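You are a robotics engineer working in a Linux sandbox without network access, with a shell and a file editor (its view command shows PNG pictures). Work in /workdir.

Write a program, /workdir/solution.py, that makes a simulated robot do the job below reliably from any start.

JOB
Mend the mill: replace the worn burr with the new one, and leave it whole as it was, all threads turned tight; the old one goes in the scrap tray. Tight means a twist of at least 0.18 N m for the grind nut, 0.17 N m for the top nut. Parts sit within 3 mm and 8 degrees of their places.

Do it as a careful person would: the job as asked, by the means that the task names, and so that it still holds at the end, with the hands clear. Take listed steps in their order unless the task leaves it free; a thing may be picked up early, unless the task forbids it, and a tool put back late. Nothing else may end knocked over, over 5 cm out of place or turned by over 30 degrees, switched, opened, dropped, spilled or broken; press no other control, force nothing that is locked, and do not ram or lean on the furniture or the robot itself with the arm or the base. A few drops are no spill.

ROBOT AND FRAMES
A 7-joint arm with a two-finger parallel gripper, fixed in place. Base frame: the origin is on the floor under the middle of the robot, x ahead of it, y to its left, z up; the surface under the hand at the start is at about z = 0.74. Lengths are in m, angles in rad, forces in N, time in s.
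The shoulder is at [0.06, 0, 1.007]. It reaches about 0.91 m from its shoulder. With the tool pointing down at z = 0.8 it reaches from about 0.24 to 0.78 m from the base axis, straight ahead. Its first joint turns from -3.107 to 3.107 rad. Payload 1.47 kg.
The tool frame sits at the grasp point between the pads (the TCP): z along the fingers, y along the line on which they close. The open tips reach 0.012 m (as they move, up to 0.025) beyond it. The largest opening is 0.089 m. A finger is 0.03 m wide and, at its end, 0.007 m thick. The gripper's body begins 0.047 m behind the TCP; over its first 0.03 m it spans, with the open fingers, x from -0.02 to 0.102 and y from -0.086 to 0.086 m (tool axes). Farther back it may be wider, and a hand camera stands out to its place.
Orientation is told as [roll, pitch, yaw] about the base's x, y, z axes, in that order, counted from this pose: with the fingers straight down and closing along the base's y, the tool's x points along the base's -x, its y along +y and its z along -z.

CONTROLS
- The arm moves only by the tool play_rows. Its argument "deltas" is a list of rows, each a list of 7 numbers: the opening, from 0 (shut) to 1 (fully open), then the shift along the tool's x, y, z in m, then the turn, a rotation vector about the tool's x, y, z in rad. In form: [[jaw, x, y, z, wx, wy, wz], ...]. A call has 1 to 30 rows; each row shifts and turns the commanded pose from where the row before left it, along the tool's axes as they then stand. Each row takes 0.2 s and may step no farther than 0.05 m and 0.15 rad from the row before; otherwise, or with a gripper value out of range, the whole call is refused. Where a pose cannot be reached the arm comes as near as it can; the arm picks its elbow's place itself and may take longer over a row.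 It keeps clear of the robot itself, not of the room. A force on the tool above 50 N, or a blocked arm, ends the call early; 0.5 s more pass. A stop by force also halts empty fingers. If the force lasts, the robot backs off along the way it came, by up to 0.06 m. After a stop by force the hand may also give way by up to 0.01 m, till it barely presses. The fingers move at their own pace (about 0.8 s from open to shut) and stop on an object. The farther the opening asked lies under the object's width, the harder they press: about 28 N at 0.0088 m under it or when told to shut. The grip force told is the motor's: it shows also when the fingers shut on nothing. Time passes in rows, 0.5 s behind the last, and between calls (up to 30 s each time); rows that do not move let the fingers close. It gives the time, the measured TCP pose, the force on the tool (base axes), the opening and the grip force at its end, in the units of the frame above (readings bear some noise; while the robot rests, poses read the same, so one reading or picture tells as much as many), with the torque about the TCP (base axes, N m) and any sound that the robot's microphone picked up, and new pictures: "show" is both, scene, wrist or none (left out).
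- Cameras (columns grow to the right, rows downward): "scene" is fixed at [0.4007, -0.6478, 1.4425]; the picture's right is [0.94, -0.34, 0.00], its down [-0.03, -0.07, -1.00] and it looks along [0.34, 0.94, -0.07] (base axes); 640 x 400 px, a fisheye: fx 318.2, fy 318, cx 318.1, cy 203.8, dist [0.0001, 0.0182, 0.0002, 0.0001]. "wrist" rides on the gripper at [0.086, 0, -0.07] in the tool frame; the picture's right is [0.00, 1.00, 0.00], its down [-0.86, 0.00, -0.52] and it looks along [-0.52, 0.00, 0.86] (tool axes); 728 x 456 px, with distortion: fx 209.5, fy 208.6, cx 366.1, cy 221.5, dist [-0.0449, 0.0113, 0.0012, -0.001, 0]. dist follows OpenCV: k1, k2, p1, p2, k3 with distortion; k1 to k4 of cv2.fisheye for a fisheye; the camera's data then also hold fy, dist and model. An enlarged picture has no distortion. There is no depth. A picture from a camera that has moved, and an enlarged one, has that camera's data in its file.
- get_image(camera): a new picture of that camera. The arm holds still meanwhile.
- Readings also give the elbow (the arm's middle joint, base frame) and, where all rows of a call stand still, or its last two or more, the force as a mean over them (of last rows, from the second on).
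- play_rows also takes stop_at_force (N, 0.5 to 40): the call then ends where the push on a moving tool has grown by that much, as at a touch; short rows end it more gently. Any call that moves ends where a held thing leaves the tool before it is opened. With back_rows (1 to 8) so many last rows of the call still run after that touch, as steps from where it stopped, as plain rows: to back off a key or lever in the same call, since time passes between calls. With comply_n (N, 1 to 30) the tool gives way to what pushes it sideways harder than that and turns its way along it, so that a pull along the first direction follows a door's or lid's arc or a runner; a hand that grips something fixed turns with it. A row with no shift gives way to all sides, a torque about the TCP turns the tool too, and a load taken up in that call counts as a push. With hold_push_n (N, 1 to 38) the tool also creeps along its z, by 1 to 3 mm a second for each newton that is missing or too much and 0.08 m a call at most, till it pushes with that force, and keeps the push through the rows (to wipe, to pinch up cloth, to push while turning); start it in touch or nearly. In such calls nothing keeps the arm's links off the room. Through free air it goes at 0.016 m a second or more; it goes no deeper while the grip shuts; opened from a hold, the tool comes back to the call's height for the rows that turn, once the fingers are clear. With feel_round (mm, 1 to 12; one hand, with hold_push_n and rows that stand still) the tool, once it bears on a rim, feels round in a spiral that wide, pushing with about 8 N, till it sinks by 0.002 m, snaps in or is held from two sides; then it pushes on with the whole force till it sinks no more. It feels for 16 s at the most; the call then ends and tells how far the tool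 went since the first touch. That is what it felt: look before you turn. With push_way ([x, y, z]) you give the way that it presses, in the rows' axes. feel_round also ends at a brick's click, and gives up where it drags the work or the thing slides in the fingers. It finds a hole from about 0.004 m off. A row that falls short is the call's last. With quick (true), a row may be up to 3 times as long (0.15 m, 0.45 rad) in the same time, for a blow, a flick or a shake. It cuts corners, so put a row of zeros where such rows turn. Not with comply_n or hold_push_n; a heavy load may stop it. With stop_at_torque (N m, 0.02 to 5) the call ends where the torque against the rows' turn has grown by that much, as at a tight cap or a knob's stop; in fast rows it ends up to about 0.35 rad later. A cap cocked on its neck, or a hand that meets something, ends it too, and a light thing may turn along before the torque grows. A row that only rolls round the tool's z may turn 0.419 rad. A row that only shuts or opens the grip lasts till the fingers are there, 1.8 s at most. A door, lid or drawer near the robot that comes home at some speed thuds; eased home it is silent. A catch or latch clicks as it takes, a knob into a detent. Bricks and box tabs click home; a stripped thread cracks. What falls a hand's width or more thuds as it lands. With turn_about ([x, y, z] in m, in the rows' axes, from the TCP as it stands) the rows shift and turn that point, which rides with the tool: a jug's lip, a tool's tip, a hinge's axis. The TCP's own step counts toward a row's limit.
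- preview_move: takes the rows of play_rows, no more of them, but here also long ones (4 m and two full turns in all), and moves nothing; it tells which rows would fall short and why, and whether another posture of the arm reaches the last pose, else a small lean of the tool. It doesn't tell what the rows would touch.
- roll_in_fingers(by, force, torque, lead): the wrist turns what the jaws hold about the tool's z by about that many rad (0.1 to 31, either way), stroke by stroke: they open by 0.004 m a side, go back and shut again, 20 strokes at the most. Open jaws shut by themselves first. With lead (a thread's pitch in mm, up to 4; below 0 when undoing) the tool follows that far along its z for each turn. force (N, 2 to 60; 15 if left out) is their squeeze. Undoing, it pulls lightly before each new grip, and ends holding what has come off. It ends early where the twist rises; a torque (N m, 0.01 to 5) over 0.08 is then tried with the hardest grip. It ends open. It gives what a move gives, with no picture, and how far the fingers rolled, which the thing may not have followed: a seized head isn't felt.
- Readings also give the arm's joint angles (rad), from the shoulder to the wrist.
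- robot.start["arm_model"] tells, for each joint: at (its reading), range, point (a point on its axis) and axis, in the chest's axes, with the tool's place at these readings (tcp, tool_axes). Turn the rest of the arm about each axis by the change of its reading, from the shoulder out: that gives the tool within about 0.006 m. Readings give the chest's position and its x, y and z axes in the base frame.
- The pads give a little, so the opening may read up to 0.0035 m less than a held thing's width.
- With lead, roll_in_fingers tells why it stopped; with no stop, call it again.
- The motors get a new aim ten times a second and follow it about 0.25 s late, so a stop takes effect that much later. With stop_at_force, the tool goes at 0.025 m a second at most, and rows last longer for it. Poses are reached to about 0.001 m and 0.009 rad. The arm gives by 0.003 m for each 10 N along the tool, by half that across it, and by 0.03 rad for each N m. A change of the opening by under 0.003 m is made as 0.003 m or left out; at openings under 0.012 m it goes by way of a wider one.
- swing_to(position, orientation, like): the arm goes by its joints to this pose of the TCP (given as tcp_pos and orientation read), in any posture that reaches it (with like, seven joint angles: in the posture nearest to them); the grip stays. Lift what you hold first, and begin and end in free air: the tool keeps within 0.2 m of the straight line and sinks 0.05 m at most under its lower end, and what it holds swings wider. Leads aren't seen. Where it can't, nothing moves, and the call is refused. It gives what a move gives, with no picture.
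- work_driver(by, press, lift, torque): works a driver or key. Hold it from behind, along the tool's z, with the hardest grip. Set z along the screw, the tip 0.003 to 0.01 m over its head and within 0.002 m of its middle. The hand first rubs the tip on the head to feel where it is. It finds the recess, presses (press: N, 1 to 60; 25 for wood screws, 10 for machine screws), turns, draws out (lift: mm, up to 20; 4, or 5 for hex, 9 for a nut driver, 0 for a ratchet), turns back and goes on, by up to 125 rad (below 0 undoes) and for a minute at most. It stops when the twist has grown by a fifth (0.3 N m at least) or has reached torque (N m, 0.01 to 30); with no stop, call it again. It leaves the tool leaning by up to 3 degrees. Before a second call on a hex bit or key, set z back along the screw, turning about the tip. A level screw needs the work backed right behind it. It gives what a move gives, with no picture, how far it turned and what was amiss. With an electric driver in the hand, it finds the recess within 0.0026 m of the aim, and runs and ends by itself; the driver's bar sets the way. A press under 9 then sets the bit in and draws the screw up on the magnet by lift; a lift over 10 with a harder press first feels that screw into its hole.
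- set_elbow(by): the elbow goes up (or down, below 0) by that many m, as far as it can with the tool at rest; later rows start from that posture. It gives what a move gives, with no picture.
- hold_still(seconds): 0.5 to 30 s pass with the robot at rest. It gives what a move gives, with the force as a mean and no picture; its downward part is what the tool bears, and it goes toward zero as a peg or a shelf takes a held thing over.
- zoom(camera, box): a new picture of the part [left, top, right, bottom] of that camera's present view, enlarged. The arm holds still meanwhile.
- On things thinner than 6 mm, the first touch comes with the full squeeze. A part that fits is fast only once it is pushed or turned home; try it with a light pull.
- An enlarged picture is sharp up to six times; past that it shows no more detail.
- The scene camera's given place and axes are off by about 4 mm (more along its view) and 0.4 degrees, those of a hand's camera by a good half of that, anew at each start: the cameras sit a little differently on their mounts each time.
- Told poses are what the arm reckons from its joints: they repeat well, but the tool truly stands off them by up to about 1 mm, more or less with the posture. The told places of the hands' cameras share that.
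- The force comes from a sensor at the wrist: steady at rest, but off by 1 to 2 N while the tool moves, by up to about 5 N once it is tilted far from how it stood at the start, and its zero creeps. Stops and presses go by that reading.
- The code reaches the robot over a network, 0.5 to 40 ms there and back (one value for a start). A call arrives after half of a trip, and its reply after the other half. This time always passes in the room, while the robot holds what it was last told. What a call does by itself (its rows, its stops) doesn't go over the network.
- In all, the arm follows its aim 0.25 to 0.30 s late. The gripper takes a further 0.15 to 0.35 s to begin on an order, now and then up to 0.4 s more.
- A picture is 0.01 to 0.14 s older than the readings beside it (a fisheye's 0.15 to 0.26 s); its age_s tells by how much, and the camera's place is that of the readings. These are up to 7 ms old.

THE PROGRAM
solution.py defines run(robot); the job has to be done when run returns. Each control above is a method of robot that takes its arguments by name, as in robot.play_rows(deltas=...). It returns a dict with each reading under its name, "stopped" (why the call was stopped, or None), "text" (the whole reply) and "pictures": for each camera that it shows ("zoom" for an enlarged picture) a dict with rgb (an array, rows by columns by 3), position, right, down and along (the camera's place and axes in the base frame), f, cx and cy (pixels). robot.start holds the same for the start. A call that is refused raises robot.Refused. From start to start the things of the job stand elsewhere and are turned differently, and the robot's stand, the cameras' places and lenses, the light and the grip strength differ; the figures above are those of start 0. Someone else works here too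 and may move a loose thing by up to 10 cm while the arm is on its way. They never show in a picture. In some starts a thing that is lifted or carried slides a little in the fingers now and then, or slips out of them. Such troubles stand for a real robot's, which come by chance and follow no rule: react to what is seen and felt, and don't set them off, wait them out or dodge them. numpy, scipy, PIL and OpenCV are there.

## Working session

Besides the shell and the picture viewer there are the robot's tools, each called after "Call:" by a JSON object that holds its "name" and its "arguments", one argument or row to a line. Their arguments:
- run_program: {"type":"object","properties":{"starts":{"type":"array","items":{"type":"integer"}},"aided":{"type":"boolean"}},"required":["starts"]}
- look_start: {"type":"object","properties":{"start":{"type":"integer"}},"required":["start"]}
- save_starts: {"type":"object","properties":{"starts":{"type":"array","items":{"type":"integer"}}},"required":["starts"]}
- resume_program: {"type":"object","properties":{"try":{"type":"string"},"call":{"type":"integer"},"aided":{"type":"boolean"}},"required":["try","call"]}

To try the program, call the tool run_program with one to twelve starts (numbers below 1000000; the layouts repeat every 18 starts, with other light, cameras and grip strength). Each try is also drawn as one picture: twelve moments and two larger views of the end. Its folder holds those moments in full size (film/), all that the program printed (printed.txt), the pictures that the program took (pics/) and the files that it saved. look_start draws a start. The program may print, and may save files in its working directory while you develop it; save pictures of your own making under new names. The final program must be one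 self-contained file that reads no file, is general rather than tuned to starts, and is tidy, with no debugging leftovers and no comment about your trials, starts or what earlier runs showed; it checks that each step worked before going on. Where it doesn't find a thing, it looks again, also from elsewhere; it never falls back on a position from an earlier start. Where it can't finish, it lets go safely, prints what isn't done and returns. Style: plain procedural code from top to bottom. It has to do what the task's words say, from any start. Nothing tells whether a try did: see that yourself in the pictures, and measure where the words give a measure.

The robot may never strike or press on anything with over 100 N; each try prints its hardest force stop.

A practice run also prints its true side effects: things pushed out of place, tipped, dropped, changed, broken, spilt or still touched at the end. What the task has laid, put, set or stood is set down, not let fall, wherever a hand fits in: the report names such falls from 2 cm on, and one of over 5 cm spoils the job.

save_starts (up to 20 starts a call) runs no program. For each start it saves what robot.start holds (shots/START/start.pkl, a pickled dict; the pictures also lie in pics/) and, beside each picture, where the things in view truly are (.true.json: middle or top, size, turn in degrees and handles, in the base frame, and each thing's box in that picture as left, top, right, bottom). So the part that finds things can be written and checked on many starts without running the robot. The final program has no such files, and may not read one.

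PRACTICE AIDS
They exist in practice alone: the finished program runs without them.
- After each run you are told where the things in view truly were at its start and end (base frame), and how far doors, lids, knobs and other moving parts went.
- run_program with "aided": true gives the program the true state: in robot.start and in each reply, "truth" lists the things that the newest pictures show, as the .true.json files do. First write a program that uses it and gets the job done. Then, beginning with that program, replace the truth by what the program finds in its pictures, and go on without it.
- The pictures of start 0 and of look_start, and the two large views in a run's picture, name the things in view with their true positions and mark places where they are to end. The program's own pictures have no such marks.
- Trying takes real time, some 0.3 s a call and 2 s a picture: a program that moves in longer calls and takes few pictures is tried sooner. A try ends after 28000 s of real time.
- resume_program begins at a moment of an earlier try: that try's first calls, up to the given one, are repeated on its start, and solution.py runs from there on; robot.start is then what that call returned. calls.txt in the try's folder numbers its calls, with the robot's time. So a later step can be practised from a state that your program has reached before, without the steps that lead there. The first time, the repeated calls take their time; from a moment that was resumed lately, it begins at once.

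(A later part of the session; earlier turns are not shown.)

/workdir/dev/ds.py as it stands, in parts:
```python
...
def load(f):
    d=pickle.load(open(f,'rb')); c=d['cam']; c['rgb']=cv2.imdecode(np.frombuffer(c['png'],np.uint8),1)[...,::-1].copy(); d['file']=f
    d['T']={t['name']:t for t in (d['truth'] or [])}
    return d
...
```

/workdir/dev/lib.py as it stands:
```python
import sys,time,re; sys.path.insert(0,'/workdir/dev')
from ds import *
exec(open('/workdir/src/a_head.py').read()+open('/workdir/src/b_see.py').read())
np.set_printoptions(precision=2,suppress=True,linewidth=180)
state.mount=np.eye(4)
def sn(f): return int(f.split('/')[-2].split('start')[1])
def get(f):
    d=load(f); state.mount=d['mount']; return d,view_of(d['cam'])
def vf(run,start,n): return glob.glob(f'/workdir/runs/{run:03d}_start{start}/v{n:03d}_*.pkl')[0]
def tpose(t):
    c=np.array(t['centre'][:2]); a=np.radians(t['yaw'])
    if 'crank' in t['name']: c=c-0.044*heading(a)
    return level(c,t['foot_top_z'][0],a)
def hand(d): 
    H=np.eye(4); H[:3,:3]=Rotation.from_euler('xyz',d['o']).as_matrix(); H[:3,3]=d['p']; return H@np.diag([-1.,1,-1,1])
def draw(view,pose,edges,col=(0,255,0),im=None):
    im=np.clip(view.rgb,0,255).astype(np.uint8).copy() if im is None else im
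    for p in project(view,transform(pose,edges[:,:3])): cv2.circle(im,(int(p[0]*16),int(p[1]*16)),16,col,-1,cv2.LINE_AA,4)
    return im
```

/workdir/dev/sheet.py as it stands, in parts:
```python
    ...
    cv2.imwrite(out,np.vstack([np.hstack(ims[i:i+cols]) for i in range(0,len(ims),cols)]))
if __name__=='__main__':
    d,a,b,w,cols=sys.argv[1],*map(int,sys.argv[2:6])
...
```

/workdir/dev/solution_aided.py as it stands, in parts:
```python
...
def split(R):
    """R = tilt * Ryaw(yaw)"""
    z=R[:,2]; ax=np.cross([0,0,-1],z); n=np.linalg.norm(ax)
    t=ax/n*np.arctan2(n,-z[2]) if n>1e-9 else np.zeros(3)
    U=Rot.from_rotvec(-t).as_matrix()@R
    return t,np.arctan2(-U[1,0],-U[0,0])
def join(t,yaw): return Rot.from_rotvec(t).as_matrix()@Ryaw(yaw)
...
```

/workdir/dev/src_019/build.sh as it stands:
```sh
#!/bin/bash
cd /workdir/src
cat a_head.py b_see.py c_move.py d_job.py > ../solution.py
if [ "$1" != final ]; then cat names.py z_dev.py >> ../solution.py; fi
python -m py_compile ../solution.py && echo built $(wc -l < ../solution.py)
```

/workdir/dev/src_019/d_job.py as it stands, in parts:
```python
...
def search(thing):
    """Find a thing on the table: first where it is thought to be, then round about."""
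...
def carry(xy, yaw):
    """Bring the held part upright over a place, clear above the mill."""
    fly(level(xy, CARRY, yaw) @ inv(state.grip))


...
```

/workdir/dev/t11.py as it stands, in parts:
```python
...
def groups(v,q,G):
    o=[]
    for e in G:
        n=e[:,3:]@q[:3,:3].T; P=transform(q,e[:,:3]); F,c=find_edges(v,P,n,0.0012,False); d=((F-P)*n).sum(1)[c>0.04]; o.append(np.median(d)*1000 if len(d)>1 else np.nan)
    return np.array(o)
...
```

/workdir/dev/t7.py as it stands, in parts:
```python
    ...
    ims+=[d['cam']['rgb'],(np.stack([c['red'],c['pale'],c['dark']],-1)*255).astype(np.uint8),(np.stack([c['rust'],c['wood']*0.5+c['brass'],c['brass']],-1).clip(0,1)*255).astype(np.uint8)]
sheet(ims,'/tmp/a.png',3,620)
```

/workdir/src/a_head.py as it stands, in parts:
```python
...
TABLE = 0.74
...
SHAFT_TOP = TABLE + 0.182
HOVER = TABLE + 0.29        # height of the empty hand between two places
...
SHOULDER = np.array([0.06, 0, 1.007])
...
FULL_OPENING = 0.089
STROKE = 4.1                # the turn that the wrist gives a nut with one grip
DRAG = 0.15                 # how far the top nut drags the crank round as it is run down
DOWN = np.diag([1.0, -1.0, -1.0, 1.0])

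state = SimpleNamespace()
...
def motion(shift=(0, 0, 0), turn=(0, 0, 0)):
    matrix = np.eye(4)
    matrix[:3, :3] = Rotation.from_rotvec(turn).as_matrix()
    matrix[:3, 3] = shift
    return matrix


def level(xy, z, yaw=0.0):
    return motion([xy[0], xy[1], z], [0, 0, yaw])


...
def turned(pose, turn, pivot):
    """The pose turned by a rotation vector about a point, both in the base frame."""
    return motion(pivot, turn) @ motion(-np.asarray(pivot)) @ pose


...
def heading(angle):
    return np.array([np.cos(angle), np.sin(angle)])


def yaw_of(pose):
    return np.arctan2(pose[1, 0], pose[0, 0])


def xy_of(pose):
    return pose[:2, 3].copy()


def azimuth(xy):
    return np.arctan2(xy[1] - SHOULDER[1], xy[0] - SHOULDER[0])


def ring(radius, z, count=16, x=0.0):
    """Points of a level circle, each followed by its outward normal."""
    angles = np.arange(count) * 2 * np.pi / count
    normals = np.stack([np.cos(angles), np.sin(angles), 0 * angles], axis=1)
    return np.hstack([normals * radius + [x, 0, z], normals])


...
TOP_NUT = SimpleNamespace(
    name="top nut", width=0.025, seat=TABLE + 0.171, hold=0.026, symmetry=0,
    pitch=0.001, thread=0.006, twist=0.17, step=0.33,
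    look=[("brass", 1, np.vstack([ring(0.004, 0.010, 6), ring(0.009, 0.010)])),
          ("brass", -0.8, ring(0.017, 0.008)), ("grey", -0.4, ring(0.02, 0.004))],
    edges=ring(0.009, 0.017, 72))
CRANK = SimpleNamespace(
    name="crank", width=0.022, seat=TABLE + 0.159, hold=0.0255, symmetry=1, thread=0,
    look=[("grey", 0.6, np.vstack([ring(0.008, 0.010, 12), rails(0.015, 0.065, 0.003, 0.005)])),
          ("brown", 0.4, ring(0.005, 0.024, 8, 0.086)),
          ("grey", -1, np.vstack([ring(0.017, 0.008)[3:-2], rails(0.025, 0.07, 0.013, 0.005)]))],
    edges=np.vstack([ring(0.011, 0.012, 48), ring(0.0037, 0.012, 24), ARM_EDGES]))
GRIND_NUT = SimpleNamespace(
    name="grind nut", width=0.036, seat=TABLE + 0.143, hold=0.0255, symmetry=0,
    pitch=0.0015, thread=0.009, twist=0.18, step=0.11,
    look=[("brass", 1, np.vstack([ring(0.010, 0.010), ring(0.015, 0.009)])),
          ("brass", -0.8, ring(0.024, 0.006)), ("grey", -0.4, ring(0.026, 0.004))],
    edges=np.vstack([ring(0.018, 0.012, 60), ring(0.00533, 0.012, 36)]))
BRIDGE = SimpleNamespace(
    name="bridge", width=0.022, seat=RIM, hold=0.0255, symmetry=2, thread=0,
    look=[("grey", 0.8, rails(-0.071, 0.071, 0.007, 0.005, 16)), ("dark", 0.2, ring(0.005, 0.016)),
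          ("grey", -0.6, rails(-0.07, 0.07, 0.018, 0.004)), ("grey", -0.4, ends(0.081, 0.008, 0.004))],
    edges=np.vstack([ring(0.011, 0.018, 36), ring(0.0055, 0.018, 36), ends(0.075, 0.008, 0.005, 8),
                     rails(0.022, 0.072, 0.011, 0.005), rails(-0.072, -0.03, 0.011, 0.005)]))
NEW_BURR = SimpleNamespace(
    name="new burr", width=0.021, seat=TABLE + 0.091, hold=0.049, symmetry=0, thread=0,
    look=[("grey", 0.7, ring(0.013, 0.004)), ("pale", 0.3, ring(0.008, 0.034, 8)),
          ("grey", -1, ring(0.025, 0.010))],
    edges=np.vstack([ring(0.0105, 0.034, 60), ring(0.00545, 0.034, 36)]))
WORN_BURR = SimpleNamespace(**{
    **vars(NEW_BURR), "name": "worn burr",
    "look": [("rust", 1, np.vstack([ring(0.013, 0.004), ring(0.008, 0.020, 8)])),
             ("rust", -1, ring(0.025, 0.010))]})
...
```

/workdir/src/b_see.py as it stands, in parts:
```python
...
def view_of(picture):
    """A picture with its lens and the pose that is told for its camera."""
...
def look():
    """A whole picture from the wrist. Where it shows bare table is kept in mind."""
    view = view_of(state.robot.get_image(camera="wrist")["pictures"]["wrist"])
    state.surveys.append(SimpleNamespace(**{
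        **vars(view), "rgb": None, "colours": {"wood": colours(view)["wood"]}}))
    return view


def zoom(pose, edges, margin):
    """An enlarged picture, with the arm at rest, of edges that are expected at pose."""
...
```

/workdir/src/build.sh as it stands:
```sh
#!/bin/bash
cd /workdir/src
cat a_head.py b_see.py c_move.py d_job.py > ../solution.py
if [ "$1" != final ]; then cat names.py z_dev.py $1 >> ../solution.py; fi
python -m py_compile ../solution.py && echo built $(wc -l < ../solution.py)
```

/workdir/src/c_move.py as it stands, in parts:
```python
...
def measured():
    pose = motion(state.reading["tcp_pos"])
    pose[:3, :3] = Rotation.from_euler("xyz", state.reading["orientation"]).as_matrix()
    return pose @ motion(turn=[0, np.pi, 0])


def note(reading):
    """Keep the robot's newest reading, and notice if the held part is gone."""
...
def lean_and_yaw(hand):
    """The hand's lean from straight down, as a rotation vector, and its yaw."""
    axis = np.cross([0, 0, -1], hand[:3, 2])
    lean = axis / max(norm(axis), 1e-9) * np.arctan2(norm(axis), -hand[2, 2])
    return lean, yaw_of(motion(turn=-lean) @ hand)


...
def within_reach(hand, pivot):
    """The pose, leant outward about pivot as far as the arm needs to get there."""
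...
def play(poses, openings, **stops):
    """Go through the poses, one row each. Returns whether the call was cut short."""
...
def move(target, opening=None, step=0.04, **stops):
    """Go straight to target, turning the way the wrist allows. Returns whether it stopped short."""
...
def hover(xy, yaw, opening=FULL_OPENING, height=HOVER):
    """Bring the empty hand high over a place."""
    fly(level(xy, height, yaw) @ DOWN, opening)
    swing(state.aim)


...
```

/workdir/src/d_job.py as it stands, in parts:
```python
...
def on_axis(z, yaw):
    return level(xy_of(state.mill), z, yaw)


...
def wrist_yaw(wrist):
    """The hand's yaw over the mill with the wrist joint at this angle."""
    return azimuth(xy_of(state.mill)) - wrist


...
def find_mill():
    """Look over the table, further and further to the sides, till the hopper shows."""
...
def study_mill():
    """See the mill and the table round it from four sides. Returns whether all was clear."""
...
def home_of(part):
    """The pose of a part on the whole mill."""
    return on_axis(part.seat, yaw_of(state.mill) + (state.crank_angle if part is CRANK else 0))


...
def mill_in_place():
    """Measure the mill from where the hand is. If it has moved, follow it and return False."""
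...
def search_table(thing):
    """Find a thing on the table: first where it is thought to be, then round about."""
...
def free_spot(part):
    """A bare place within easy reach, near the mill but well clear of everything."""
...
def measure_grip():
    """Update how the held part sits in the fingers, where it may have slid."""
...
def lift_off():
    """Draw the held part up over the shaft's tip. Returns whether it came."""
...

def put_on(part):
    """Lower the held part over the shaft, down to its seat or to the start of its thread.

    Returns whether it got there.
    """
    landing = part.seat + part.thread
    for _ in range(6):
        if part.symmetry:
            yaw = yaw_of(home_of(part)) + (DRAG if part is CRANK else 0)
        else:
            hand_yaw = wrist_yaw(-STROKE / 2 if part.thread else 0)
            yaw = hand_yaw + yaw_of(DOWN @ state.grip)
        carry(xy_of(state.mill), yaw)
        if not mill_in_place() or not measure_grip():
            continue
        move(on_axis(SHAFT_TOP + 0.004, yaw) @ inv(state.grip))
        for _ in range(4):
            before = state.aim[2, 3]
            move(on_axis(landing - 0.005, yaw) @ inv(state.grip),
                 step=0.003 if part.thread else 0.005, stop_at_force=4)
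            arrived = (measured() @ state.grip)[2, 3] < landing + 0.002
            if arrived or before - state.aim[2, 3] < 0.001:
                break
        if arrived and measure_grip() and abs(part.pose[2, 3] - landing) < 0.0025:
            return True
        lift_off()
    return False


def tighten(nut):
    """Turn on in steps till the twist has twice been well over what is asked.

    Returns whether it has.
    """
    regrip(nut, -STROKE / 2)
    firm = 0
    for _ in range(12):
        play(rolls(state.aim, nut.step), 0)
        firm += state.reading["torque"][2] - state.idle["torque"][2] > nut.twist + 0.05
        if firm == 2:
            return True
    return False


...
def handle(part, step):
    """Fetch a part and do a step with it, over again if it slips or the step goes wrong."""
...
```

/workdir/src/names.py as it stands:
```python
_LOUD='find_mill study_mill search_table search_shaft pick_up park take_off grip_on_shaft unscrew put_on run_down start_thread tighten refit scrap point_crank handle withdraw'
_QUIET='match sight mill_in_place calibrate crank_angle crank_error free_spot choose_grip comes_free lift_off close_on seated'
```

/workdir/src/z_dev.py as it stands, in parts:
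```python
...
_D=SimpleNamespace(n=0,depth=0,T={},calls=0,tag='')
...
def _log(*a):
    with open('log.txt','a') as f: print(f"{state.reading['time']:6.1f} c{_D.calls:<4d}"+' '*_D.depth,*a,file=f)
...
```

```bash
cd /workdir/src; python - <<'E'
s=open('d_job.py').read()
a=s.index('def put_on(part):'); b=s.index('def tighten(nut):')
s=s[:a]+'''def feel_down(yaw, landing):
    """Lower the held part over the shaft; where it catches, try again a little to each side.

    Returns whether it got down to the height of landing.
    """
    place, probe = on_axis(SHAFT_TOP + 0.003, yaw), 0
    while probe < len(PROBES):
        xy = xy_of(place) + state.aim[:2, :2] @ PROBES[probe]
        move(level(xy, place[2, 3], yaw) @ inv(state.grip))
        move(level(xy, landing - 0.004, yaw) @ inv(state.grip), step=0.0012, stop_at_force=4)
        reached = (measured() @ state.grip)[2, 3]
        if reached < landing + 0.002:
            return True
        probe += 1
        if reached < place[2, 3] - 0.006:
            place, probe = level(xy, reached + 0.003, yaw), 0
    return False


def put_on(part):
    """Bring the held part onto the shaft, down to its seat or to the start of its thread.

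    Returns whether it got there.
    """
    for _ in range(3):
        if part.symmetry:
            yaw = yaw_of(home_of(part)) + (DRAG if part is CRANK else 0)
        else:
            hand_yaw = wrist_yaw(-STROKE / 2 if part.thread else 0)
            yaw = hand_yaw + yaw_of(DOWN @ state.grip)
        carry(xy_of(state.mill), yaw)
        if not mill_in_place():
            continue
        measure_grip()
        if feel_down(yaw, part.seat + part.thread):
            part.pose = measured() @ state.grip
            return True
        lift_off()
    return False


'''+s[b:]
open('d_job.py','w').write(s)
s=open('a_head.py').read()
s=s.replace("DOWN = np.diag","""PROBES = 0.0007 * np.array([[0, 0], [1, 0], [-1, 0], [0, 1], [0, -1], [2, 0], [-2, 0],
                            [1, 1], [-1, -1], [1, -1], [-1, 1], [3, 0], [-3, 0]])
DOWN = np.diag""")
open('a_head.py','w').write(s)
s=open('names.py').read()
s=s.replace("lift_off close_on","lift_off feel_down close_on")
open('names.py','w').write(s)
E
cat > x_drop.py <<'E'

import os, json
_N={'crank':'mill crank','bridge':'bearing bridge'}
def _tr(part): return _D.T.get(_N.get(part.name,part.name))
def _drop(part,xy,h,rng,tag):
    """carry to xy at height h and lose it there while moving"""
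    yaw=yaw_of(state.aim@state.grip)
    if not part.symmetry: yaw+=azimuth(xy)-lean_and_yaw(state.aim)[1]
    v=heading(rng.uniform(0,6.28))*0.02*rng.choice([0.3,1,1])
    carry(xy-4*v,yaw)
    pose=turned(level(xy-4*v,TABLE+h,yaw),[*rng.normal(0,0.12,2),0],[*(xy-4*v),TABLE+h])
    move(within_reach(pose@inv(state.grip),pose[:3,3]),step=0.02)
    state.held=None
    play([motion([*(v*k),0])@state.aim for k in range(1,8)],part.width+0.012)
    if state.opening: play([state.aim],part.width+0.012)
    note(state.robot.hold_still(seconds=2))
    _D.T.pop(_N.get(part.name,part.name),None)
    _D.tag='after'
    hover(xy,azimuth(xy),height=HOVER+0.05); look()
    t=_tr(part)
    if t is None:
        hover(xy,azimuth(xy)+2,height=HOVER+0.1); look(); t=_tr(part)
    _log('DROP',tag,part.name,f'h{h}',np.round(xy,3),json.dumps(t))
    if t is None: return False
    c=np.array(t['centre']); p=c[:2]-(0.044*heading(np.radians(t['yaw'])) if part is CRANK else 0)
    part.pose=level(p,TABLE,np.radians(t['yaw']))
    if (t.get('tilt') or 0)<8 and t['foot_top_z'][0]<TABLE+0.003: return True
    _D.tag='odd_'+part.name.replace(' ','')
    d=np.clip(norm(c[:2]-SHOULDER[:2]),0.3,0.66); at=SHOULDER[:2]+d*heading(azimuth(c[:2]))
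    for side in (-2.1,0,2.1):
        hover(at,azimuth(at)+side); look(); zoom(motion(c),ring(0.07 if part.symmetry else 0.02,0),0.02)
    return False
def _experiment(robot):
    n=int(os.getcwd().split('start')[-1]); rng=np.random.default_rng(n)
    state.robot, state.reading = robot, robot.start
    state.aim, state.opening, state.held = measured(), FULL_OPENING, None
    state.mount, state.surveys = np.eye(4), []
    state.lens = view_of(robot.start["pictures"]["wrist"])
    state.lens.camera = inv(measured()) @ state.lens.camera
    assert find_mill() and study_mill()
    search_table(NEW_BURR)
    k=n%12
    order=[TOP_NUT,CRANK,GRIND_NUT,BRIDGE,WORN_BURR]
    def over_mill(part):
        xy=xy_of(state.mill)+heading(azimuth(xy_of(state.mill))+np.pi+rng.uniform(-1.2,1.2))*rng.uniform(0.01,0.06)
        _drop(part,xy,0.2,rng,'mill'); return True
    def on_table(part):
        part.ok=_drop(part,free_spot(part),rng.choice([0.08,0.2,0.2]),rng,'table'); return True
    if k<5:
        for p in order[:k]: handle(p,park)
        handle(order[k],over_mill)
        for p in order[:k][::-1]+([NEW_BURR] if k==4 else []): handle(p,over_mill)
        return
    for p in order: handle(p,on_table)
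    NEW_BURR.ok=True
    for r in range(4):
        for p in order+[NEW_BURR]:
            if p.ok and state.reading['time']<1250:
                try: handle(p,on_table)
                except Failed as e: p.ok=False; _log('FAILED',e)
    if NEW_BURR.ok: handle(NEW_BURR,over_mill)
E
./build.sh x_drop.py
```

```text
built 1257
```

Call:
{"name": "run_program", "arguments": {
  "starts": [0,1,2,3,4,5,6,7,8,9,10,11],
  "aided": true
}}

```text
start 0: the program ran to its end; ended at 180 s after 137 calls; force stops 0; side effects: none; picture: runs/027_start0/film.png
truly, at the start (base frame, m): new burr middle [0.682, -0.027, 0.757], turned -99.0 degrees; bearing bridge middle [0.635, -0.17, 0.874], turned -90.0 degrees; mill crank middle [0.66, -0.206, 0.917], turned -55.0 degrees; grind nut middle [0.635, -0.17, 0.889], turned -90.0 degrees; top nut middle [0.635, -0.17, 0.92], turned -90.0 degrees; worn burr middle [0.635, -0.17, 0.848], turned -90.0 degrees; mill scrap top [0.665, -0.43, 0.744], turned -90.0 degrees; hand coffee mill middle [0.635, -0.17, 0.831], turned -90.0 degrees
truly, at the end (base frame, m): new burr middle [0.682, -0.027, 0.757], turned -99.0 degrees; bearing bridge middle [0.635, -0.17, 0.874], turned -90.0 degrees; mill crank middle [0.656, -0.21, 0.914], turned -62.0 degrees; grind nut middle [0.635, -0.17, 0.889], turned -90.0 degrees; top nut middle [0.605, -0.179, 0.85], turned -39.0 degrees; worn burr middle [0.635, -0.17, 0.848], turned -90.0 degrees; mill scrap top [0.665, -0.43, 0.744], turned -90.0 degrees; hand coffee mill middle [0.635, -0.17, 0.831], turned -90.0 degrees; coffee mill drawer middle [0.624, -0.17, 0.77], slid to 0.0 (shut 0.0, open 0.06); scrap tray middle [0.665, -0.43, 0.752], turned -90.0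 degrees
truly, parts that move: coffee mill drawer slides from 0 (shut) to 60 (open) mm: 0 at the start, 0 to 0 on the way, 0 at the end

start 1: the program ran to its end; ended at 265 s after 205 calls; force stops 0; side effects: none; picture: runs/027_start1/film.png
truly, at the start (base frame, m): new burr middle [0.52, 0.147, 0.757], turned 77.0 degrees; bearing bridge middle [0.635, 0.03, 0.874], turned -90.0 degrees; mill crank middle [0.66, -0.006, 0.917], turned -55.0 degrees; grind nut middle [0.635, 0.03, 0.889], turned -90.0 degrees; top nut middle [0.635, 0.03, 0.92], turned -90.0 degrees; worn burr middle [0.635, 0.03, 0.848], turned -90.0 degrees; mill scrap top [0.665, -0.23, 0.744], turned -90.0 degrees
truly, at the end (base frame, m): new burr middle [0.52, 0.147, 0.757], turned 77.0 degrees; bearing bridge middle [0.635, 0.03, 0.874], turned -90.0 degrees; mill crank middle [0.45, 0.0, 0.754], turned -61.0 degrees; grind nut middle [0.635, 0.03, 0.889], turned -90.0 degrees; top nut middle [0.668, 0.025, 0.85], turned -2.0 degrees; worn burr middle [0.635, 0.03, 0.848], turned -90.0 degrees; mill scrap top [0.665, -0.23, 0.744], turned -90.0 degrees; hand coffee mill middle [0.635, 0.03, 0.831], turned -90.0 degrees; coffee mill drawer middle [0.624, 0.03, 0.77], slid to 0.0 (shut 0.0, open 0.06); scrap tray middle [0.665, -0.23, 0.752], turned -90.0 degrees; leaflet middle [0.79, 0.388, 0.873], turned -104.0 degrees
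truly, parts that move: coffee mill drawer slides from 0 (shut) to 60 (open) mm: 0 at the start, 0 to 0 on the way, 0 at the end

start 2: the program ran to its end; ended at 444 s after 324 calls; force stops 0; side effects: mill nut was dropped, not set down; mill crank was dropped, not set down; mill wheel was dropped, not set down; picture: runs/027_start2/film.png
truly, at the start (base frame, m): new burr middle [0.613, 0.283, 0.757], turned 37.0 degrees; bearing bridge middle [0.635, 0.08, 0.874], turned -90.0 degrees; mill crank middle [0.66, 0.044, 0.917], turned -55.0 degrees; grind nut middle [0.635, 0.08, 0.889], turned -90.0 degrees; top nut middle [0.635, 0.08, 0.92], turned -90.0 degrees; worn burr middle [0.635, 0.08, 0.848], turned -90.0 degrees; mill scrap top [0.665, -0.18, 0.744], turned -90.0 degrees
truly, at the end (base frame, m): new burr middle [0.613, 0.283, 0.757], turned 37.0 degrees; bearing bridge middle [0.635, 0.08, 0.874], turned -90.0 degrees; mill crank middle [0.839, -0.176, 0.748], turned 130.0 degrees; grind nut middle [0.573, 0.276, 0.746], turned -24.0 degrees; top nut middle [0.702, 0.171, 0.749], turned 27.0 degrees; worn burr middle [0.635, 0.08, 0.848], turned -90.0 degrees; mill scrap top [0.665, -0.18, 0.744], turned -90.0 degrees; hand coffee mill middle [0.635, 0.08, 0.831], turned -90.0 degrees; coffee mill drawer middle [0.624, 0.08, 0.77], slid to 0.0 (shut 0.0, open 0.06); leaflet middle [0.848, 0.308, 0.873], turned -91.0 degrees
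truly, parts that move: coffee mill drawer slides from 0 (shut) to 60 (open) mm: 0 at the start, 0 to 0 on the way, 0 at the end

start 3: the program ran to its end; ended at 543 s after 417 calls; force stops 0; side effects: none; picture: runs/027_start3/film.png
truly, at the start (base frame, m): new burr middle [0.587, 0.193, 0.757], turned -77.0 degrees; bearing bridge middle [0.635, 0.03, 0.874], turned -90.0 degrees; mill crank middle [0.66, -0.006, 0.917], turned -55.0 degrees; grind nut middle [0.635, 0.03, 0.889], turned -90.0 degrees; top nut middle [0.635, 0.03, 0.92], turned -90.0 degrees; worn burr middle [0.635, 0.03, 0.848], turned -90.0 degrees; mill scrap top [0.665, -0.23, 0.744], turned -90.0 degrees; hand coffee mill middle [0.635, 0.03, 0.831], turned -90.0 degrees
truly, at the end (base frame, m): new burr middle [0.588, 0.195, 0.757], turned -77.0 degrees; bearing bridge middle [0.535, 0.182, 0.749], turned 158.0 degrees; mill crank middle [0.847, 0.043, 0.748], turned -121.0 degrees; grind nut middle [0.658, 0.023, 0.858], turned -79.0 degrees; top nut middle [0.631, 0.051, 0.853], turned 71.0 degrees; worn burr middle [0.635, 0.029, 0.848], turned -88.0 degrees; mill scrap top [0.665, -0.23, 0.744], turned -90.0 degrees; hand coffee mill middle [0.635, 0.03, 0.831], turned -90.0 degrees; coffee mill drawer middle [0.624, 0.03, 0.77], slid to 0.0 (shut 0.0, open 0.06); scrap tray middle [0.665, -0.23, 0.752], turned -90.0 degrees; leaflet middle [0.81, 0.353, 0.873], turned -105.0 degrees
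truly, parts that move: coffee mill drawer slides from 0 (shut) to 60 (open) mm: 0 at the start, 0 to 0 on the way, 0 at the end
the grind nut slipped out of the fingers; looking for it

start 4: the program ran to its end; ended at 624 s after 468 calls; force stops 0; side effects: mill burr worn was dropped, not set down; picture: runs/027_start4/film.png
truly, at the start (base frame, m): new burr middle [0.507, 0.195, 0.757], turned -100.0 degrees; bearing bridge middle [0.685, 0.08, 0.874], turned -90.0 degrees; mill crank middle [0.71, 0.044, 0.917], turned -55.0 degrees; grind nut middle [0.685, 0.08, 0.889], turned -90.0 degrees; top nut middle [0.685, 0.08, 0.92], turned -90.0 degrees; worn burr middle [0.685, 0.08, 0.848], turned -90.0 degrees; mill scrap top [0.715, -0.18, 0.744], turned -90.0 degrees
truly, at the end (base frame, m): new burr middle [0.507, 0.195, 0.757], turned -100.0 degrees; bearing bridge middle [0.661, 0.075, 0.874], turned -89.0 degrees; mill crank middle [0.466, 0.02, 0.758], turned -62.0 degrees; grind nut middle [0.633, 0.26, 0.746], turned 154.0 degrees; top nut middle [0.515, -0.09, 0.749], turned -41.0 degrees; worn burr middle [0.478, 0.072, 0.757], turned 174.0 degrees; mill scrap top [0.715, -0.18, 0.744], turned -90.0 degrees; hand coffee mill middle [0.685, 0.08, 0.831], turned -90.0 degrees; coffee mill drawer middle [0.674, 0.08, 0.77], slid to 0.0 (shut 0.0, open 0.06)
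truly, parts that move: coffee mill drawer slides from 0 (shut) to 60 (open) mm: 0 at the start, 0 to 0 on the way, 0 at the end
EXC Failed('the crank could not be taken')

start 5: the program ran to its end; ended at 945 s after 749 calls; force stops 0; side effects: mill bridge was dropped, not set down; mill crank was dropped, not set down; mill nut was dropped, not set down; mill wheel was dropped, not set down; picture: runs/027_start5/film.png
truly, at the start (base frame, m): new burr middle [0.57, 0.162, 0.757], turned 35.0 degrees; bearing bridge middle [0.635, 0.03, 0.874], turned -90.0 degrees; mill crank middle [0.66, -0.006, 0.917], turned -55.0 degrees; grind nut middle [0.635, 0.03, 0.889], turned -90.0 degrees; top nut middle [0.635, 0.03, 0.92], turned -90.0 degrees; worn burr middle [0.635, 0.03, 0.848], turned -90.0 degrees; mill scrap top [0.665, -0.23, 0.744], turned -90.0 degrees
truly, at the end (base frame, m): new burr middle [0.516, 0.147, 0.754], turned 63.0 degrees; bearing bridge middle [0.497, -0.192, 0.749], turned -87.0 degrees; mill crank middle [0.508, -0.066, 0.754], turned -12.0 degrees; grind nut middle [0.394, 0.105, 0.746], turned 7.0 degrees; top nut middle [0.339, -0.025, 0.753], turned -79.0 degrees; worn burr middle [0.62, 0.314, 0.757], turned -148.0 degrees; mill scrap top [0.665, -0.23, 0.744], turned -90.0 degrees; hand coffee mill middle [0.635, 0.03, 0.831], turned -90.0 degrees; coffee mill drawer middle [0.624, 0.03, 0.77], slid to 0.0 (shut 0.0, open 0.06)
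truly, parts that move: coffee mill drawer slides from 0 (shut) to 60 (open) mm: 0 at the start, 0 to 0 on the way, 0 at the end

start 6: the program ran to its end; ended at 929 s after 721 calls; force stops 0; side effects: mill burr worn was dropped, not set down; mill wheel was dropped, not set down; mill nut was dropped, not set down; mill bridge was dropped, not set down; mill crank was dropped, not set down; picture: runs/027_start6/film.png
truly, at the start (base frame, m): new burr middle [0.404, 0.027, 0.757], turned -36.0 degrees; bearing bridge middle [0.635, -0.02, 0.874], turned -90.0 degrees; mill crank middle [0.66, -0.056, 0.917], turned -55.0 degrees; grind nut middle [0.635, -0.02, 0.889], turned -90.0 degrees; top nut middle [0.635, -0.02, 0.92], turned -90.0 degrees; worn burr middle [0.635, -0.02, 0.848], turned -90.0 degrees; mill scrap top [0.665, -0.28, 0.744], turned -90.0 degrees
truly, at the end (base frame, m): new burr middle [0.614, -0.006, 0.854], turned 155.0 degrees; bearing bridge middle [0.641, 0.337, 0.754], turned -96.0 degrees; mill crank middle [0.291, 0.035, 0.754], turned -30.0 degrees; grind nut middle [0.437, 0.187, 0.746], turned 46.0 degrees; top nut middle [0.48, -0.201, 0.749], turned -169.0 degrees; worn burr middle [0.506, -0.36, 0.754], turned 78.0 degrees; mill scrap top [0.665, -0.28, 0.744], turned -90.0 degrees; hand coffee mill middle [0.635, -0.02, 0.831], turned -90.0 degrees; coffee mill drawer middle [0.624, -0.02, 0.77], slid to 0.0 (shut 0.0, open 0.06); scrap tray middle [0.665, -0.28, 0.752], turned -90.0 degrees
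truly, parts that move: coffee mill drawer slides from 0 (shut) to 60 (open) mm: 0 at the start, 0 to 0 on the way, 0 at the end

start 7: the program ran to its end; ended at 958 s after 741 calls; force stops 0; side effects: mill burr worn was dropped, not set down; mill nut was dropped, not set down; mill wheel was dropped, not set down; mill bridge was dropped, not set down; picture: runs/027_start7/film.png
truly, at the start (base frame, m): new burr middle [0.783, 0.003, 0.757], turned 65.0 degrees; bearing bridge middle [0.635, 0.03, 0.874], turned -90.0 degrees; mill crank middle [0.66, -0.006, 0.917], turned -55.0 degrees; grind nut middle [0.635, 0.03, 0.889], turned -90.0 degrees; top nut middle [0.635, 0.03, 0.92], turned -90.0 degrees; worn burr middle [0.635, 0.03, 0.848], turned -90.0 degrees; mill scrap top [0.665, -0.23, 0.744], turned -90.0 degrees
truly, at the end (base frame, m): new burr middle [0.539, -0.018, 0.754], turned -153.0 degrees; bearing bridge middle [0.585, 0.21, 0.751], turned -107.0 degrees; mill crank middle [0.356, -0.132, 0.754], turned -112.0 degrees; grind nut middle [0.64, 0.146, 0.746], turned -9.0 degrees; top nut middle [0.405, 0.071, 0.749], turned -125.0 degrees; worn burr middle [0.358, 0.217, 0.757], turned -160.0 degrees; mill scrap top [0.665, -0.23, 0.744], turned -90.0 degrees; hand coffee mill middle [0.635, 0.03, 0.831], turned -90.0 degrees; coffee mill drawer middle [0.624, 0.03, 0.77], slid to 0.0 (shut 0.0, open 0.06); leaflet middle [0.801, 0.376, 0.873], turned -91.0 degrees
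truly, parts that move: coffee mill drawer slides from 0 (shut) to 60 (open) mm: 0 at the start, 0 to 0 on the way, 0 at the end
the bridge slipped out of the fingers; looking for it

start 8: the program ran to its end; ended at 1034 s after 777 calls; force stops 0; side effects: mill bridge was dropped, not set down; mill nut was dropped, not set down; mill wheel was dropped, not set down; mill crank was dropped, not set down; picture: runs/027_start8/film.png
truly, at the start (base frame, m): new burr middle [0.65, 0.171, 0.757], turned 149.0 degrees; bearing bridge middle [0.635, 0.03, 0.874], turned -90.0 degrees; mill crank middle [0.66, -0.006, 0.917], turned -55.0 degrees; grind nut middle [0.635, 0.03, 0.889], turned -90.0 degrees; top nut middle [0.635, 0.03, 0.92], turned -90.0 degrees; worn burr middle [0.635, 0.03, 0.848], turned -90.0 degrees; mill scrap top [0.665, -0.23, 0.744], turned -90.0 degrees
truly, at the end (base frame, m): new burr middle [0.421, 0.211, 0.754], turned 23.0 degrees; bearing bridge middle [0.524, 0.24, 0.749], turned -167.0 degrees; mill crank middle [0.484, -0.088, 0.752], turned -50.0 degrees; grind nut middle [0.311, -0.168, 0.746], turned -130.0 degrees; top nut middle [0.373, -0.004, 0.749], turned 108.0 degrees; worn burr middle [0.497, -0.225, 0.757], turned 150.0 degrees; mill scrap top [0.665, -0.23, 0.744], turned -90.0 degrees; hand coffee mill middle [0.635, 0.03, 0.831], turned -90.0 degrees; coffee mill drawer middle [0.624, 0.03, 0.77], slid to 0.0 (shut 0.0, open 0.06); leaflet middle [0.822, 0.414, 0.873], turned -94.0 degrees
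truly, parts that move: coffee mill drawer slides from 0 (shut) to 60 (open) mm: 0 at the start, 0 to 0 on the way, 0 at the end

start 9: the program ran to its end; ended at 971 s after 757 calls; force stops 0; side effects: mill nut on the floor; mill burr worn was dropped, not set down; mill nut was dropped, not set down; mill bridge was dropped, not set down; mill wheel was dropped, not set down; mill crank was dropped, not set down; picture: runs/027_start9/film.png
truly, at the start (base frame, m): new burr middle [0.501, 0.177, 0.757], turned 118.0 degrees; bearing bridge middle [0.635, 0.03, 0.874], turned -90.0 degrees; mill crank middle [0.66, -0.006, 0.917], turned -55.0 degrees; grind nut middle [0.635, 0.03, 0.889], turned -90.0 degrees; top nut middle [0.635, 0.03, 0.92], turned -90.0 degrees; worn burr middle [0.635, 0.03, 0.848], turned -90.0 degrees; mill scrap top [0.665, -0.23, 0.744], turned -90.0 degrees
truly, at the end (base frame, m): new burr middle [0.616, 0.016, 0.858], turned 114.0 degrees; bearing bridge middle [0.479, -0.128, 0.749], turned -77.0 degrees; mill crank middle [0.28, 0.072, 0.754], turned -49.0 degrees; grind nut middle [0.425, 0.18, 0.746], turned 6.0 degrees; worn burr middle [0.65, 0.365, 0.754], turned 41.0 degrees; mill scrap top [0.665, -0.23, 0.744], turned -90.0 degrees; hand coffee mill middle [0.635, 0.03, 0.831], turned -90.0 degrees; coffee mill drawer middle [0.624, 0.03, 0.77], slid to 0.0 (shut 0.0, open 0.06); scrap tray middle [0.665, -0.23, 0.752], turned -90.0 degrees; leaflet middle [0.9, 0.292, 0.873], turned -95.0 degrees
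truly, parts that move: coffee mill drawer slides from 0 (shut) to 60 (open) mm: 0 at the start, 0 to 0 on the way, 0 at the end

start 10: the program ran to its end; ended at 842 s after 638 calls; force stops 0; side effects: mill burr worn was dropped, not set down; mill crank was dropped, not set down; mill wheel was dropped, not set down; mill nut was dropped, not set down; mill bridge was dropped, not set down; picture: runs/027_start10/film.png
truly, at the start (base frame, m): new burr middle [0.574, -0.398, 0.757], turned 21.0 degrees; bearing bridge middle [0.47, -0.498, 0.874], turned -135.0 degrees; mill crank middle [0.463, -0.542, 0.917], turned -100.0 degrees; grind nut middle [0.47, -0.498, 0.889], turned -135.0 degrees; top nut middle [0.47, -0.498, 0.92], turned -135.0 degrees; worn burr middle [0.47, -0.498, 0.848], turned -135.0 degrees; mill scrap top [0.308, -0.703, 0.744], turned -135.0 degrees
truly, at the end (base frame, m): new burr middle [0.551, -0.075, 0.754], turned -9.0 degrees; bearing bridge middle [0.582, -0.228, 0.749], turned -103.0 degrees; mill crank middle [0.228, -0.436, 0.754], turned -153.0 degrees; grind nut middle [0.332, -0.24, 0.746], turned -19.0 degrees; top nut middle [0.457, -0.306, 0.749], turned 41.0 degrees; worn burr middle [0.189, -0.567, 0.757], turned -78.0 degrees; mill scrap top [0.308, -0.703, 0.744], turned -135.0 degrees; hand coffee mill middle [0.47, -0.498, 0.831], turned -135.0 degrees; leaflet middle [0.874, -0.465, 0.873], turned -134.0 degrees
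truly, parts that move: coffee mill drawer slides from 0 (shut) to 60 (open) mm: 0 at the start, 0 to 0 on the way, 0 at the end

start 11: the program ran to its end; ended at 758 s after 560 calls; force stops 0; side effects: mill crank was dropped, not set down; mill bridge was dropped, not set down; mill wheel was dropped, not set down; mill nut was dropped, not set down; picture: runs/027_start11/film.png
truly, at the start (base frame, m): new burr middle [0.607, 0.095, 0.757], turned 145.0 degrees; bearing bridge middle [0.685, -0.02, 0.874], turned -90.0 degrees; mill crank middle [0.71, -0.056, 0.917], turned -55.0 degrees; grind nut middle [0.685, -0.02, 0.889], turned -90.0 degrees; top nut middle [0.685, -0.02, 0.92], turned -90.0 degrees; worn burr middle [0.685, -0.02, 0.848], turned -90.0 degrees; mill scrap top [0.715, -0.28, 0.744], turned -90.0 degrees
truly, at the end (base frame, m): new burr middle [0.339, -0.317, 0.754], turned -47.0 degrees; bearing bridge middle [0.537, -0.27, 0.749], turned -124.0 degrees; mill crank middle [0.486, -0.111, 0.754], turned -61.0 degrees; grind nut middle [0.488, 0.17, 0.746], turned 61.0 degrees; top nut middle [0.417, 0.025, 0.749], turned -109.0 degrees; worn burr middle [0.679, 0.292, 0.757], turned 36.0 degrees; mill scrap top [0.715, -0.28, 0.744], turned -90.0 degrees; scrap tray middle [0.715, -0.28, 0.752], turned -90.0 degrees; hand coffee mill middle [0.685, -0.02, 0.831], turned -90.0 degrees; coffee mill drawer middle [0.674, -0.02, 0.77], slid to 0.0 (shut 0.0, open 0.06)
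truly, parts that move: coffee mill drawer slides from 0 (shut) to 60 (open) mm: 0 at the start, 0 to 0 on the way, 0 at the end
```

```bash
cd /workdir/runs; python - <<'E'
import glob,json,re,numpy as np,collections
rows=collections.defaultdict(list)
for f in sorted(glob.glob('027_start*/log.txt')):
    s=f.split('/')[0][9:]
    for l in open(f):
        m=re.search(r'DROP (\w+) (.*) h([\d.]+) \[(.*?)\] (.*)',l)
        if not m: continue
        tag,name,h,xy,t=m.groups(); t=json.loads(t); xy=np.array(xy.split(),float)
        if t is None: rows[tag,name].append(f's{s}:h{h}:LOST'); continue
        d=np.linalg.norm(np.array(t['centre'][:2])-xy)
        rows[tag,name].append(f"s{s}:h{h[1:]}:t{t.get('tilt')}:z{t['centre'][2]-0.74:.3f}:d{d*100:.0f}".replace('0.0','.0'))
for k in sorted(rows): print(k,len(rows[k]),' '.join(rows[k]),'\n')
print(t)
E
```

```text
('mill', 'bridge') 2 s3:h.2:t0:z.009:d16 s4:h.2:t0:z0.134:d1 

('mill', 'crank') 3 s1:h.2:t74:z.014:d13 s2:h.2:t165:z.008:d34 s3:h.2:t165:z.008:d22 

('mill', 'grind nut') 3 s2:h.2:t0:z.006:d19 s3:h.2:t131:z0.119:d4 s4:h.2:t180:z.006:d18 

('mill', 'new burr') 2 s6:h.2:t106:z0.114:d1 s9:h.2:t0:z0.118:d2 

('mill', 'top nut') 4 s0:h.2:t0:z0.110:d1 s1:h.2:t0:z0.110:d6 s2:h.2:t180:z.009:d11 s3:h.2:t126:z0.113:d4 

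('mill', 'worn burr') 1 s4:h.2:t0:z.017:d20 

('table', 'bridge') 31 s10:h.2:t0:z.009:d13 s10:h.08:t0:z.009:d5 s10:h.08:t0:z.009:d6 s10:h.2:t0:z.009:d1 s10:h.2:t0:z.009:d4 s11:h.2:t0:z.009:d4 s11:h.2:t0:z.009:d4 s11:h.08:t0:z.009:d2 s11:h.2:t0:z.009:d3 s11:h.2:t0:z.009:d1 s5:h.08:t0:z.009:d7 s5:h.2:t0:z.009:d4 s5:h.2:t0:z.009:d6 s5:h.2:t0:z.009:d5 s5:h.2:t0:z.009:d1 s6:h.2:t60:z.014:d13 s7:h.2:t0:z.009:d3 s7:h.2:t0:z.009:d7 s7:h.2:t0:z.009:d2 s7:h.08:t0:z.009:d5 s7:h.2:t90:z.011:d6 s8:h.08:t0:z.009:d2 s8:h.2:t0:z.009:d7 s8:h.08:t0:z.009:d6 s8:h.2:t0:z.009:d7 s8:h.2:t0:z.009:d5 s9:h.2:t0:z.009:d2 s9:h.08:t0:z.009:d5 s9:h.2:t0:z.009:d2 s9:h.08:t0:z.009:d6 s9:h.2:t0:z.009:d2 

('table', 'crank') 10 s10:h.2:t74:z.014:d7 s11:h.2:t74:z.014:d9 s5:h.2:t74:z.014:d9 s6:h.2:t1:z.018:d6 s6:h.08:t1:z.018:d2 s6:h.2:t1:z.018:d8 s6:h.2:t74:z.014:d16 s7:h.08:t74:z.014:d11 s8:h.2:t90:z.012:d6 s9:h.2:t74:z.014:d13 

('table', 'grind nut') 27 s10:h.08:t0:z.006:d6 s10:h.2:t0:z.006:d2 s10:h.2:t0:z.006:d1 s10:h.08:t0:z.006:d5 s10:h.2:t0:z.006:d4 s11:h.2:t180:z.006:d5 s5:h.08:t0:z.006:d2 s5:h.2:t0:z.006:d6 s5:h.08:t0:z.006:d6 s5:h.2:t0:z.006:d2 s5:h.2:t0:z.006:d4 s6:h.2:t0:z.006:d2 s6:h.08:t0:z.006:d5 s6:h.2:t0:z.006:d2 s6:h.2:t180:z.006:d5 s7:h.08:t0:z.006:d6 s7:h.2:t0:z.006:d14 s8:h.08:t0:z.006:d1 s8:h.2:t0:z.006:d2 s8:h.2:t0:z.006:d8 s8:h.08:t0:z.006:d5 s8:h.2:t180:z.006:d5 s9:h.08:t0:z.006:d2 s9:h.2:t0:z.006:d9 s9:h.2:t0:z.006:d4 s9:h.08:t0:z.006:d4 s9:h.2:t0:z.006:d5 

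('table', 'new burr') 18 s10:h.08:t102:z.014:d11 s11:h.2:t102:z.014:d11 s5:h.08:t0:z.017:d6 s5:h.08:t0:z.017:d7 s5:h.08:t0:z.017:d5 s5:h.08:t102:z.014:d8 s6:h.08:t0:z.017:d5 s6:h.08:t0:z.017:d1 s6:h.08:t0:z.017:d3 s6:h.08:t0:z.017:d4 s7:h.08:t102:z.014:d16 s8:h.08:t0:z.017:d3 s8:h.08:t0:z.017:d5 s8:h.08:t102:z.014:d4 s9:h.08:t0:z.017:d5 s9:h.08:t0:z.017:d6 s9:h.08:t0:z.017:d5 s9:h.08:t0:z.017:d5 

('table', 'top nut') 12 s10:h.2:t180:z.009:d5 s11:h.08:t0:z.009:d4 s11:h.2:t180:z.009:d3 s5:h.2:t0:z.009:d4 s5:h.2:t90:z.013:d8 s6:h.2:t0:z.009:d4 s6:h.2:t180:z.009:d1 s7:h.2:t0:z.009:d8 s7:h.2:t180:z.009:d2 s8:h.2:t0:z.009:d8 s8:h.08:t180:z.009:d8 s9:h.2:t0:z-0.731:d24 

('table', 'worn burr') 7 s10:h.2:t0:z.017:d1 s11:h.08:t0:z.017:d9 s5:h.08:t0:z.017:d5 s6:h.2:t102:z.014:d16 s7:h.2:t0:z.017:d5 s8:h.08:t0:z.017:d2 s9:h.2:t102:z.014:d10 

{'name': 'new burr', 'centre': [0.616, 0.016, 0.858], 'size': [0.034, 0.034, 0.034], 'yaw': 114.0, 'tilt': 0, 'foot_top_z': [0.841, 0.875], 'n': 164}
```

```bash
cd /workdir/dev; cat ds.py; cat > odd.py <<'E'
from lib import *
NM={'crank':'mill crank','bridge':'bearing bridge','topnut':'top nut','grindnut':'grind nut','newburr':'new burr','wornburr':'worn burr'}
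def cases(run=27):
    out=[]
    for d in sorted(glob.glob(f'/workdir/runs/{run:03d}_start*')):
        fs=sorted(glob.glob(d+'/v*_odd_*.pkl'))
        for i in range(0,len(fs)-5,6):
            g=fs[i:i+6]; name=g[0].split('_odd_')[1][:-4]
            t=[x for f in g for x in (load(f)['truth'] or []) if x['name']==NM[name]]
            out.append(dict(files=g,name=name,truth=t[0] if t else None,start=sn(g[0])))
    return out
if __name__=='__main__':
    cs=cases(); 
    for sel,fn in ((lambda c:c['name'] in('crank','bridge') and c['truth']['centre'][2]<0.8,'/tmp/a.png'),(lambda c:c['truth']['centre'][2]>0.8,'/tmp/b.png')):
        rows=[]; seen=set()
        for c in cs:
            if not c['truth'] or not sel(c): continue
            key=(c['name'],c['truth']['tilt'],c['start'] if c['truth']['centre'][2]>0.8 else 0)
            if key in seen: continue
            seen.add(key); ims=[]
            for f in c['files'][1::2]:
                im=load(f)['cam']['rgb']; h,w=im.shape[:2]
                if c['truth']['centre'][2]>0.8: im=cv2.resize(im,(260,165),interpolation=cv2.INTER_AREA)
                else: im=cv2.resize(im,(460,290),interpolation=cv2.INTER_AREA)
                ims.append(im)
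            r=np.hstack(ims).copy(); cv2.putText(r,str(key),(3,14),0,0.5,(255,255,0),1); rows.append(r)
        if fn=='/tmp/b.png':
            if len(rows)%2: rows.append(rows[0]*0)
            rows=[np.hstack(rows[i:i+2]) for i in range(0,len(rows),2)]
        cv2.imwrite(fn,np.vstack(rows)[...,::-1])
    for c in cs: print(c['start'],c['truth'])
E
python odd.py | grep "crank\|bridge"
```

```text
import pickle,glob,cv2,numpy as np,os
def load(f):
    d=pickle.load(open(f,'rb')); c=d['cam']; c['rgb']=cv2.imdecode(np.frombuffer(c['png'],np.uint8),1)[...,::-1].copy(); d['file']=f
    d['T']={t['name']:t for t in (d['truth'] or [])}
    return d
def files(tag,run='*',start='*'):
    return sorted(glob.glob(f'/workdir/runs/{run}_start{start}/v[0-9][0-9][0-9]_{tag}.pkl'))
def sheet(ims,out,cols,w=None,labels=None):
    o=[]
    for k,im in enumerate(ims):
        im=np.ascontiguousarray(im[...,::-1] if im.ndim==3 else cv2.cvtColor(im,cv2.COLOR_GRAY2BGR))
        if w: im=cv2.resize(im,(w,int(im.shape[0]*w/im.shape[1])),interpolation=cv2.INTER_AREA)
        if labels: cv2.putText(im,labels[k],(3,12),0,0.45,(0,255,255),1)
        o.append(im)
    H=max(i.shape[0] for i in o);W=max(i.shape[1] for i in o); rows=(len(o)+cols-1)//cols
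    s=np.zeros((rows*H,cols*W,3),np.uint8)
    for k,i in enumerate(o): s[k//cols*H:k//cols*H+i.shape[0],k%cols*W:k%cols*W+i.shape[1]]=i
    cv2.imwrite(out,s)
def lab(f): return f.split('/')[-2][4:]+' '+f.split('/')[-1][:-4]
1 {'name': 'mill crank', 'centre': [0.45, 0.0, 0.754], 'size': [0.11, 0.026, 0.036], 'yaw': -61.0, 'tilt': 74, 'foot_top_z': [0.734, 0.774]}
10 {'name': 'mill crank', 'centre': [0.228, -0.436, 0.754], 'size': [0.11, 0.026, 0.036], 'yaw': -153.0, 'tilt': 74, 'foot_top_z': [0.734, 0.774]}
11 {'name': 'mill crank', 'centre': [0.486, -0.111, 0.754], 'size': [0.11, 0.026, 0.036], 'yaw': -61.0, 'tilt': 74, 'foot_top_z': [0.734, 0.774]}
2 {'name': 'mill crank', 'centre': [0.839, -0.176, 0.748], 'size': [0.11, 0.026, 0.036], 'yaw': 130.0, 'tilt': 165, 'foot_top_z': [0.716, 0.78]}
3 {'name': 'mill crank', 'centre': [0.847, 0.043, 0.748], 'size': [0.11, 0.026, 0.036], 'yaw': -121.0, 'tilt': 165, 'foot_top_z': [0.716, 0.78]}
4 {'name': 'bearing bridge', 'centre': [0.661, 0.075, 0.874], 'size': [0.15, 0.022, 0.018], 'yaw': -89.0, 'tilt': 0, 'foot_top_z': [0.865, 0.883]}
5 {'name': 'mill crank', 'centre': [0.508, -0.066, 0.754], 'size': [0.11, 0.026, 0.036], 'yaw': -12.0, 'tilt': 74, 'foot_top_z': [0.734, 0.774]}
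6 {'name': 'bearing bridge', 'centre': [0.641, 0.337, 0.754], 'size': [0.15, 0.022, 0.018], 'yaw': -96.0, 'tilt': 60, 'foot_top_z': [0.74, 0.768]}
6 {'name': 'mill crank', 'centre': [0.291, 0.035, 0.754], 'size': [0.11, 0.026, 0.036], 'yaw': -30.0, 'tilt': 74, 'foot_top_z': [0.734, 0.774]}
7 {'name': 'mill crank', 'centre': [0.356, -0.132, 0.754], 'size': [0.11, 0.026, 0.036], 'yaw': -112.0, 'tilt': 74, 'foot_top_z': [0.734, 0.774]}
7 {'name': 'bearing bridge', 'centre': [0.585, 0.21, 0.751], 'size': [0.15, 0.022, 0.018], 'yaw': -107.0, 'tilt': 90, 'foot_top_z': [0.74, 0.762]}
8 {'name': 'mill crank', 'centre': [0.484, -0.088, 0.752], 'size': [0.11, 0.026, 0.036], 'yaw': -50.0, 'tilt': 90, 'foot_top_z': [0.738, 0.766]}
9 {'name': 'mill crank', 'centre': [0.28, 0.072, 0.754], 'size': [0.11, 0.026, 0.036], 'yaw': -49.0, 'tilt': 74, 'foot_top_z': [0.734, 0.774]}
```

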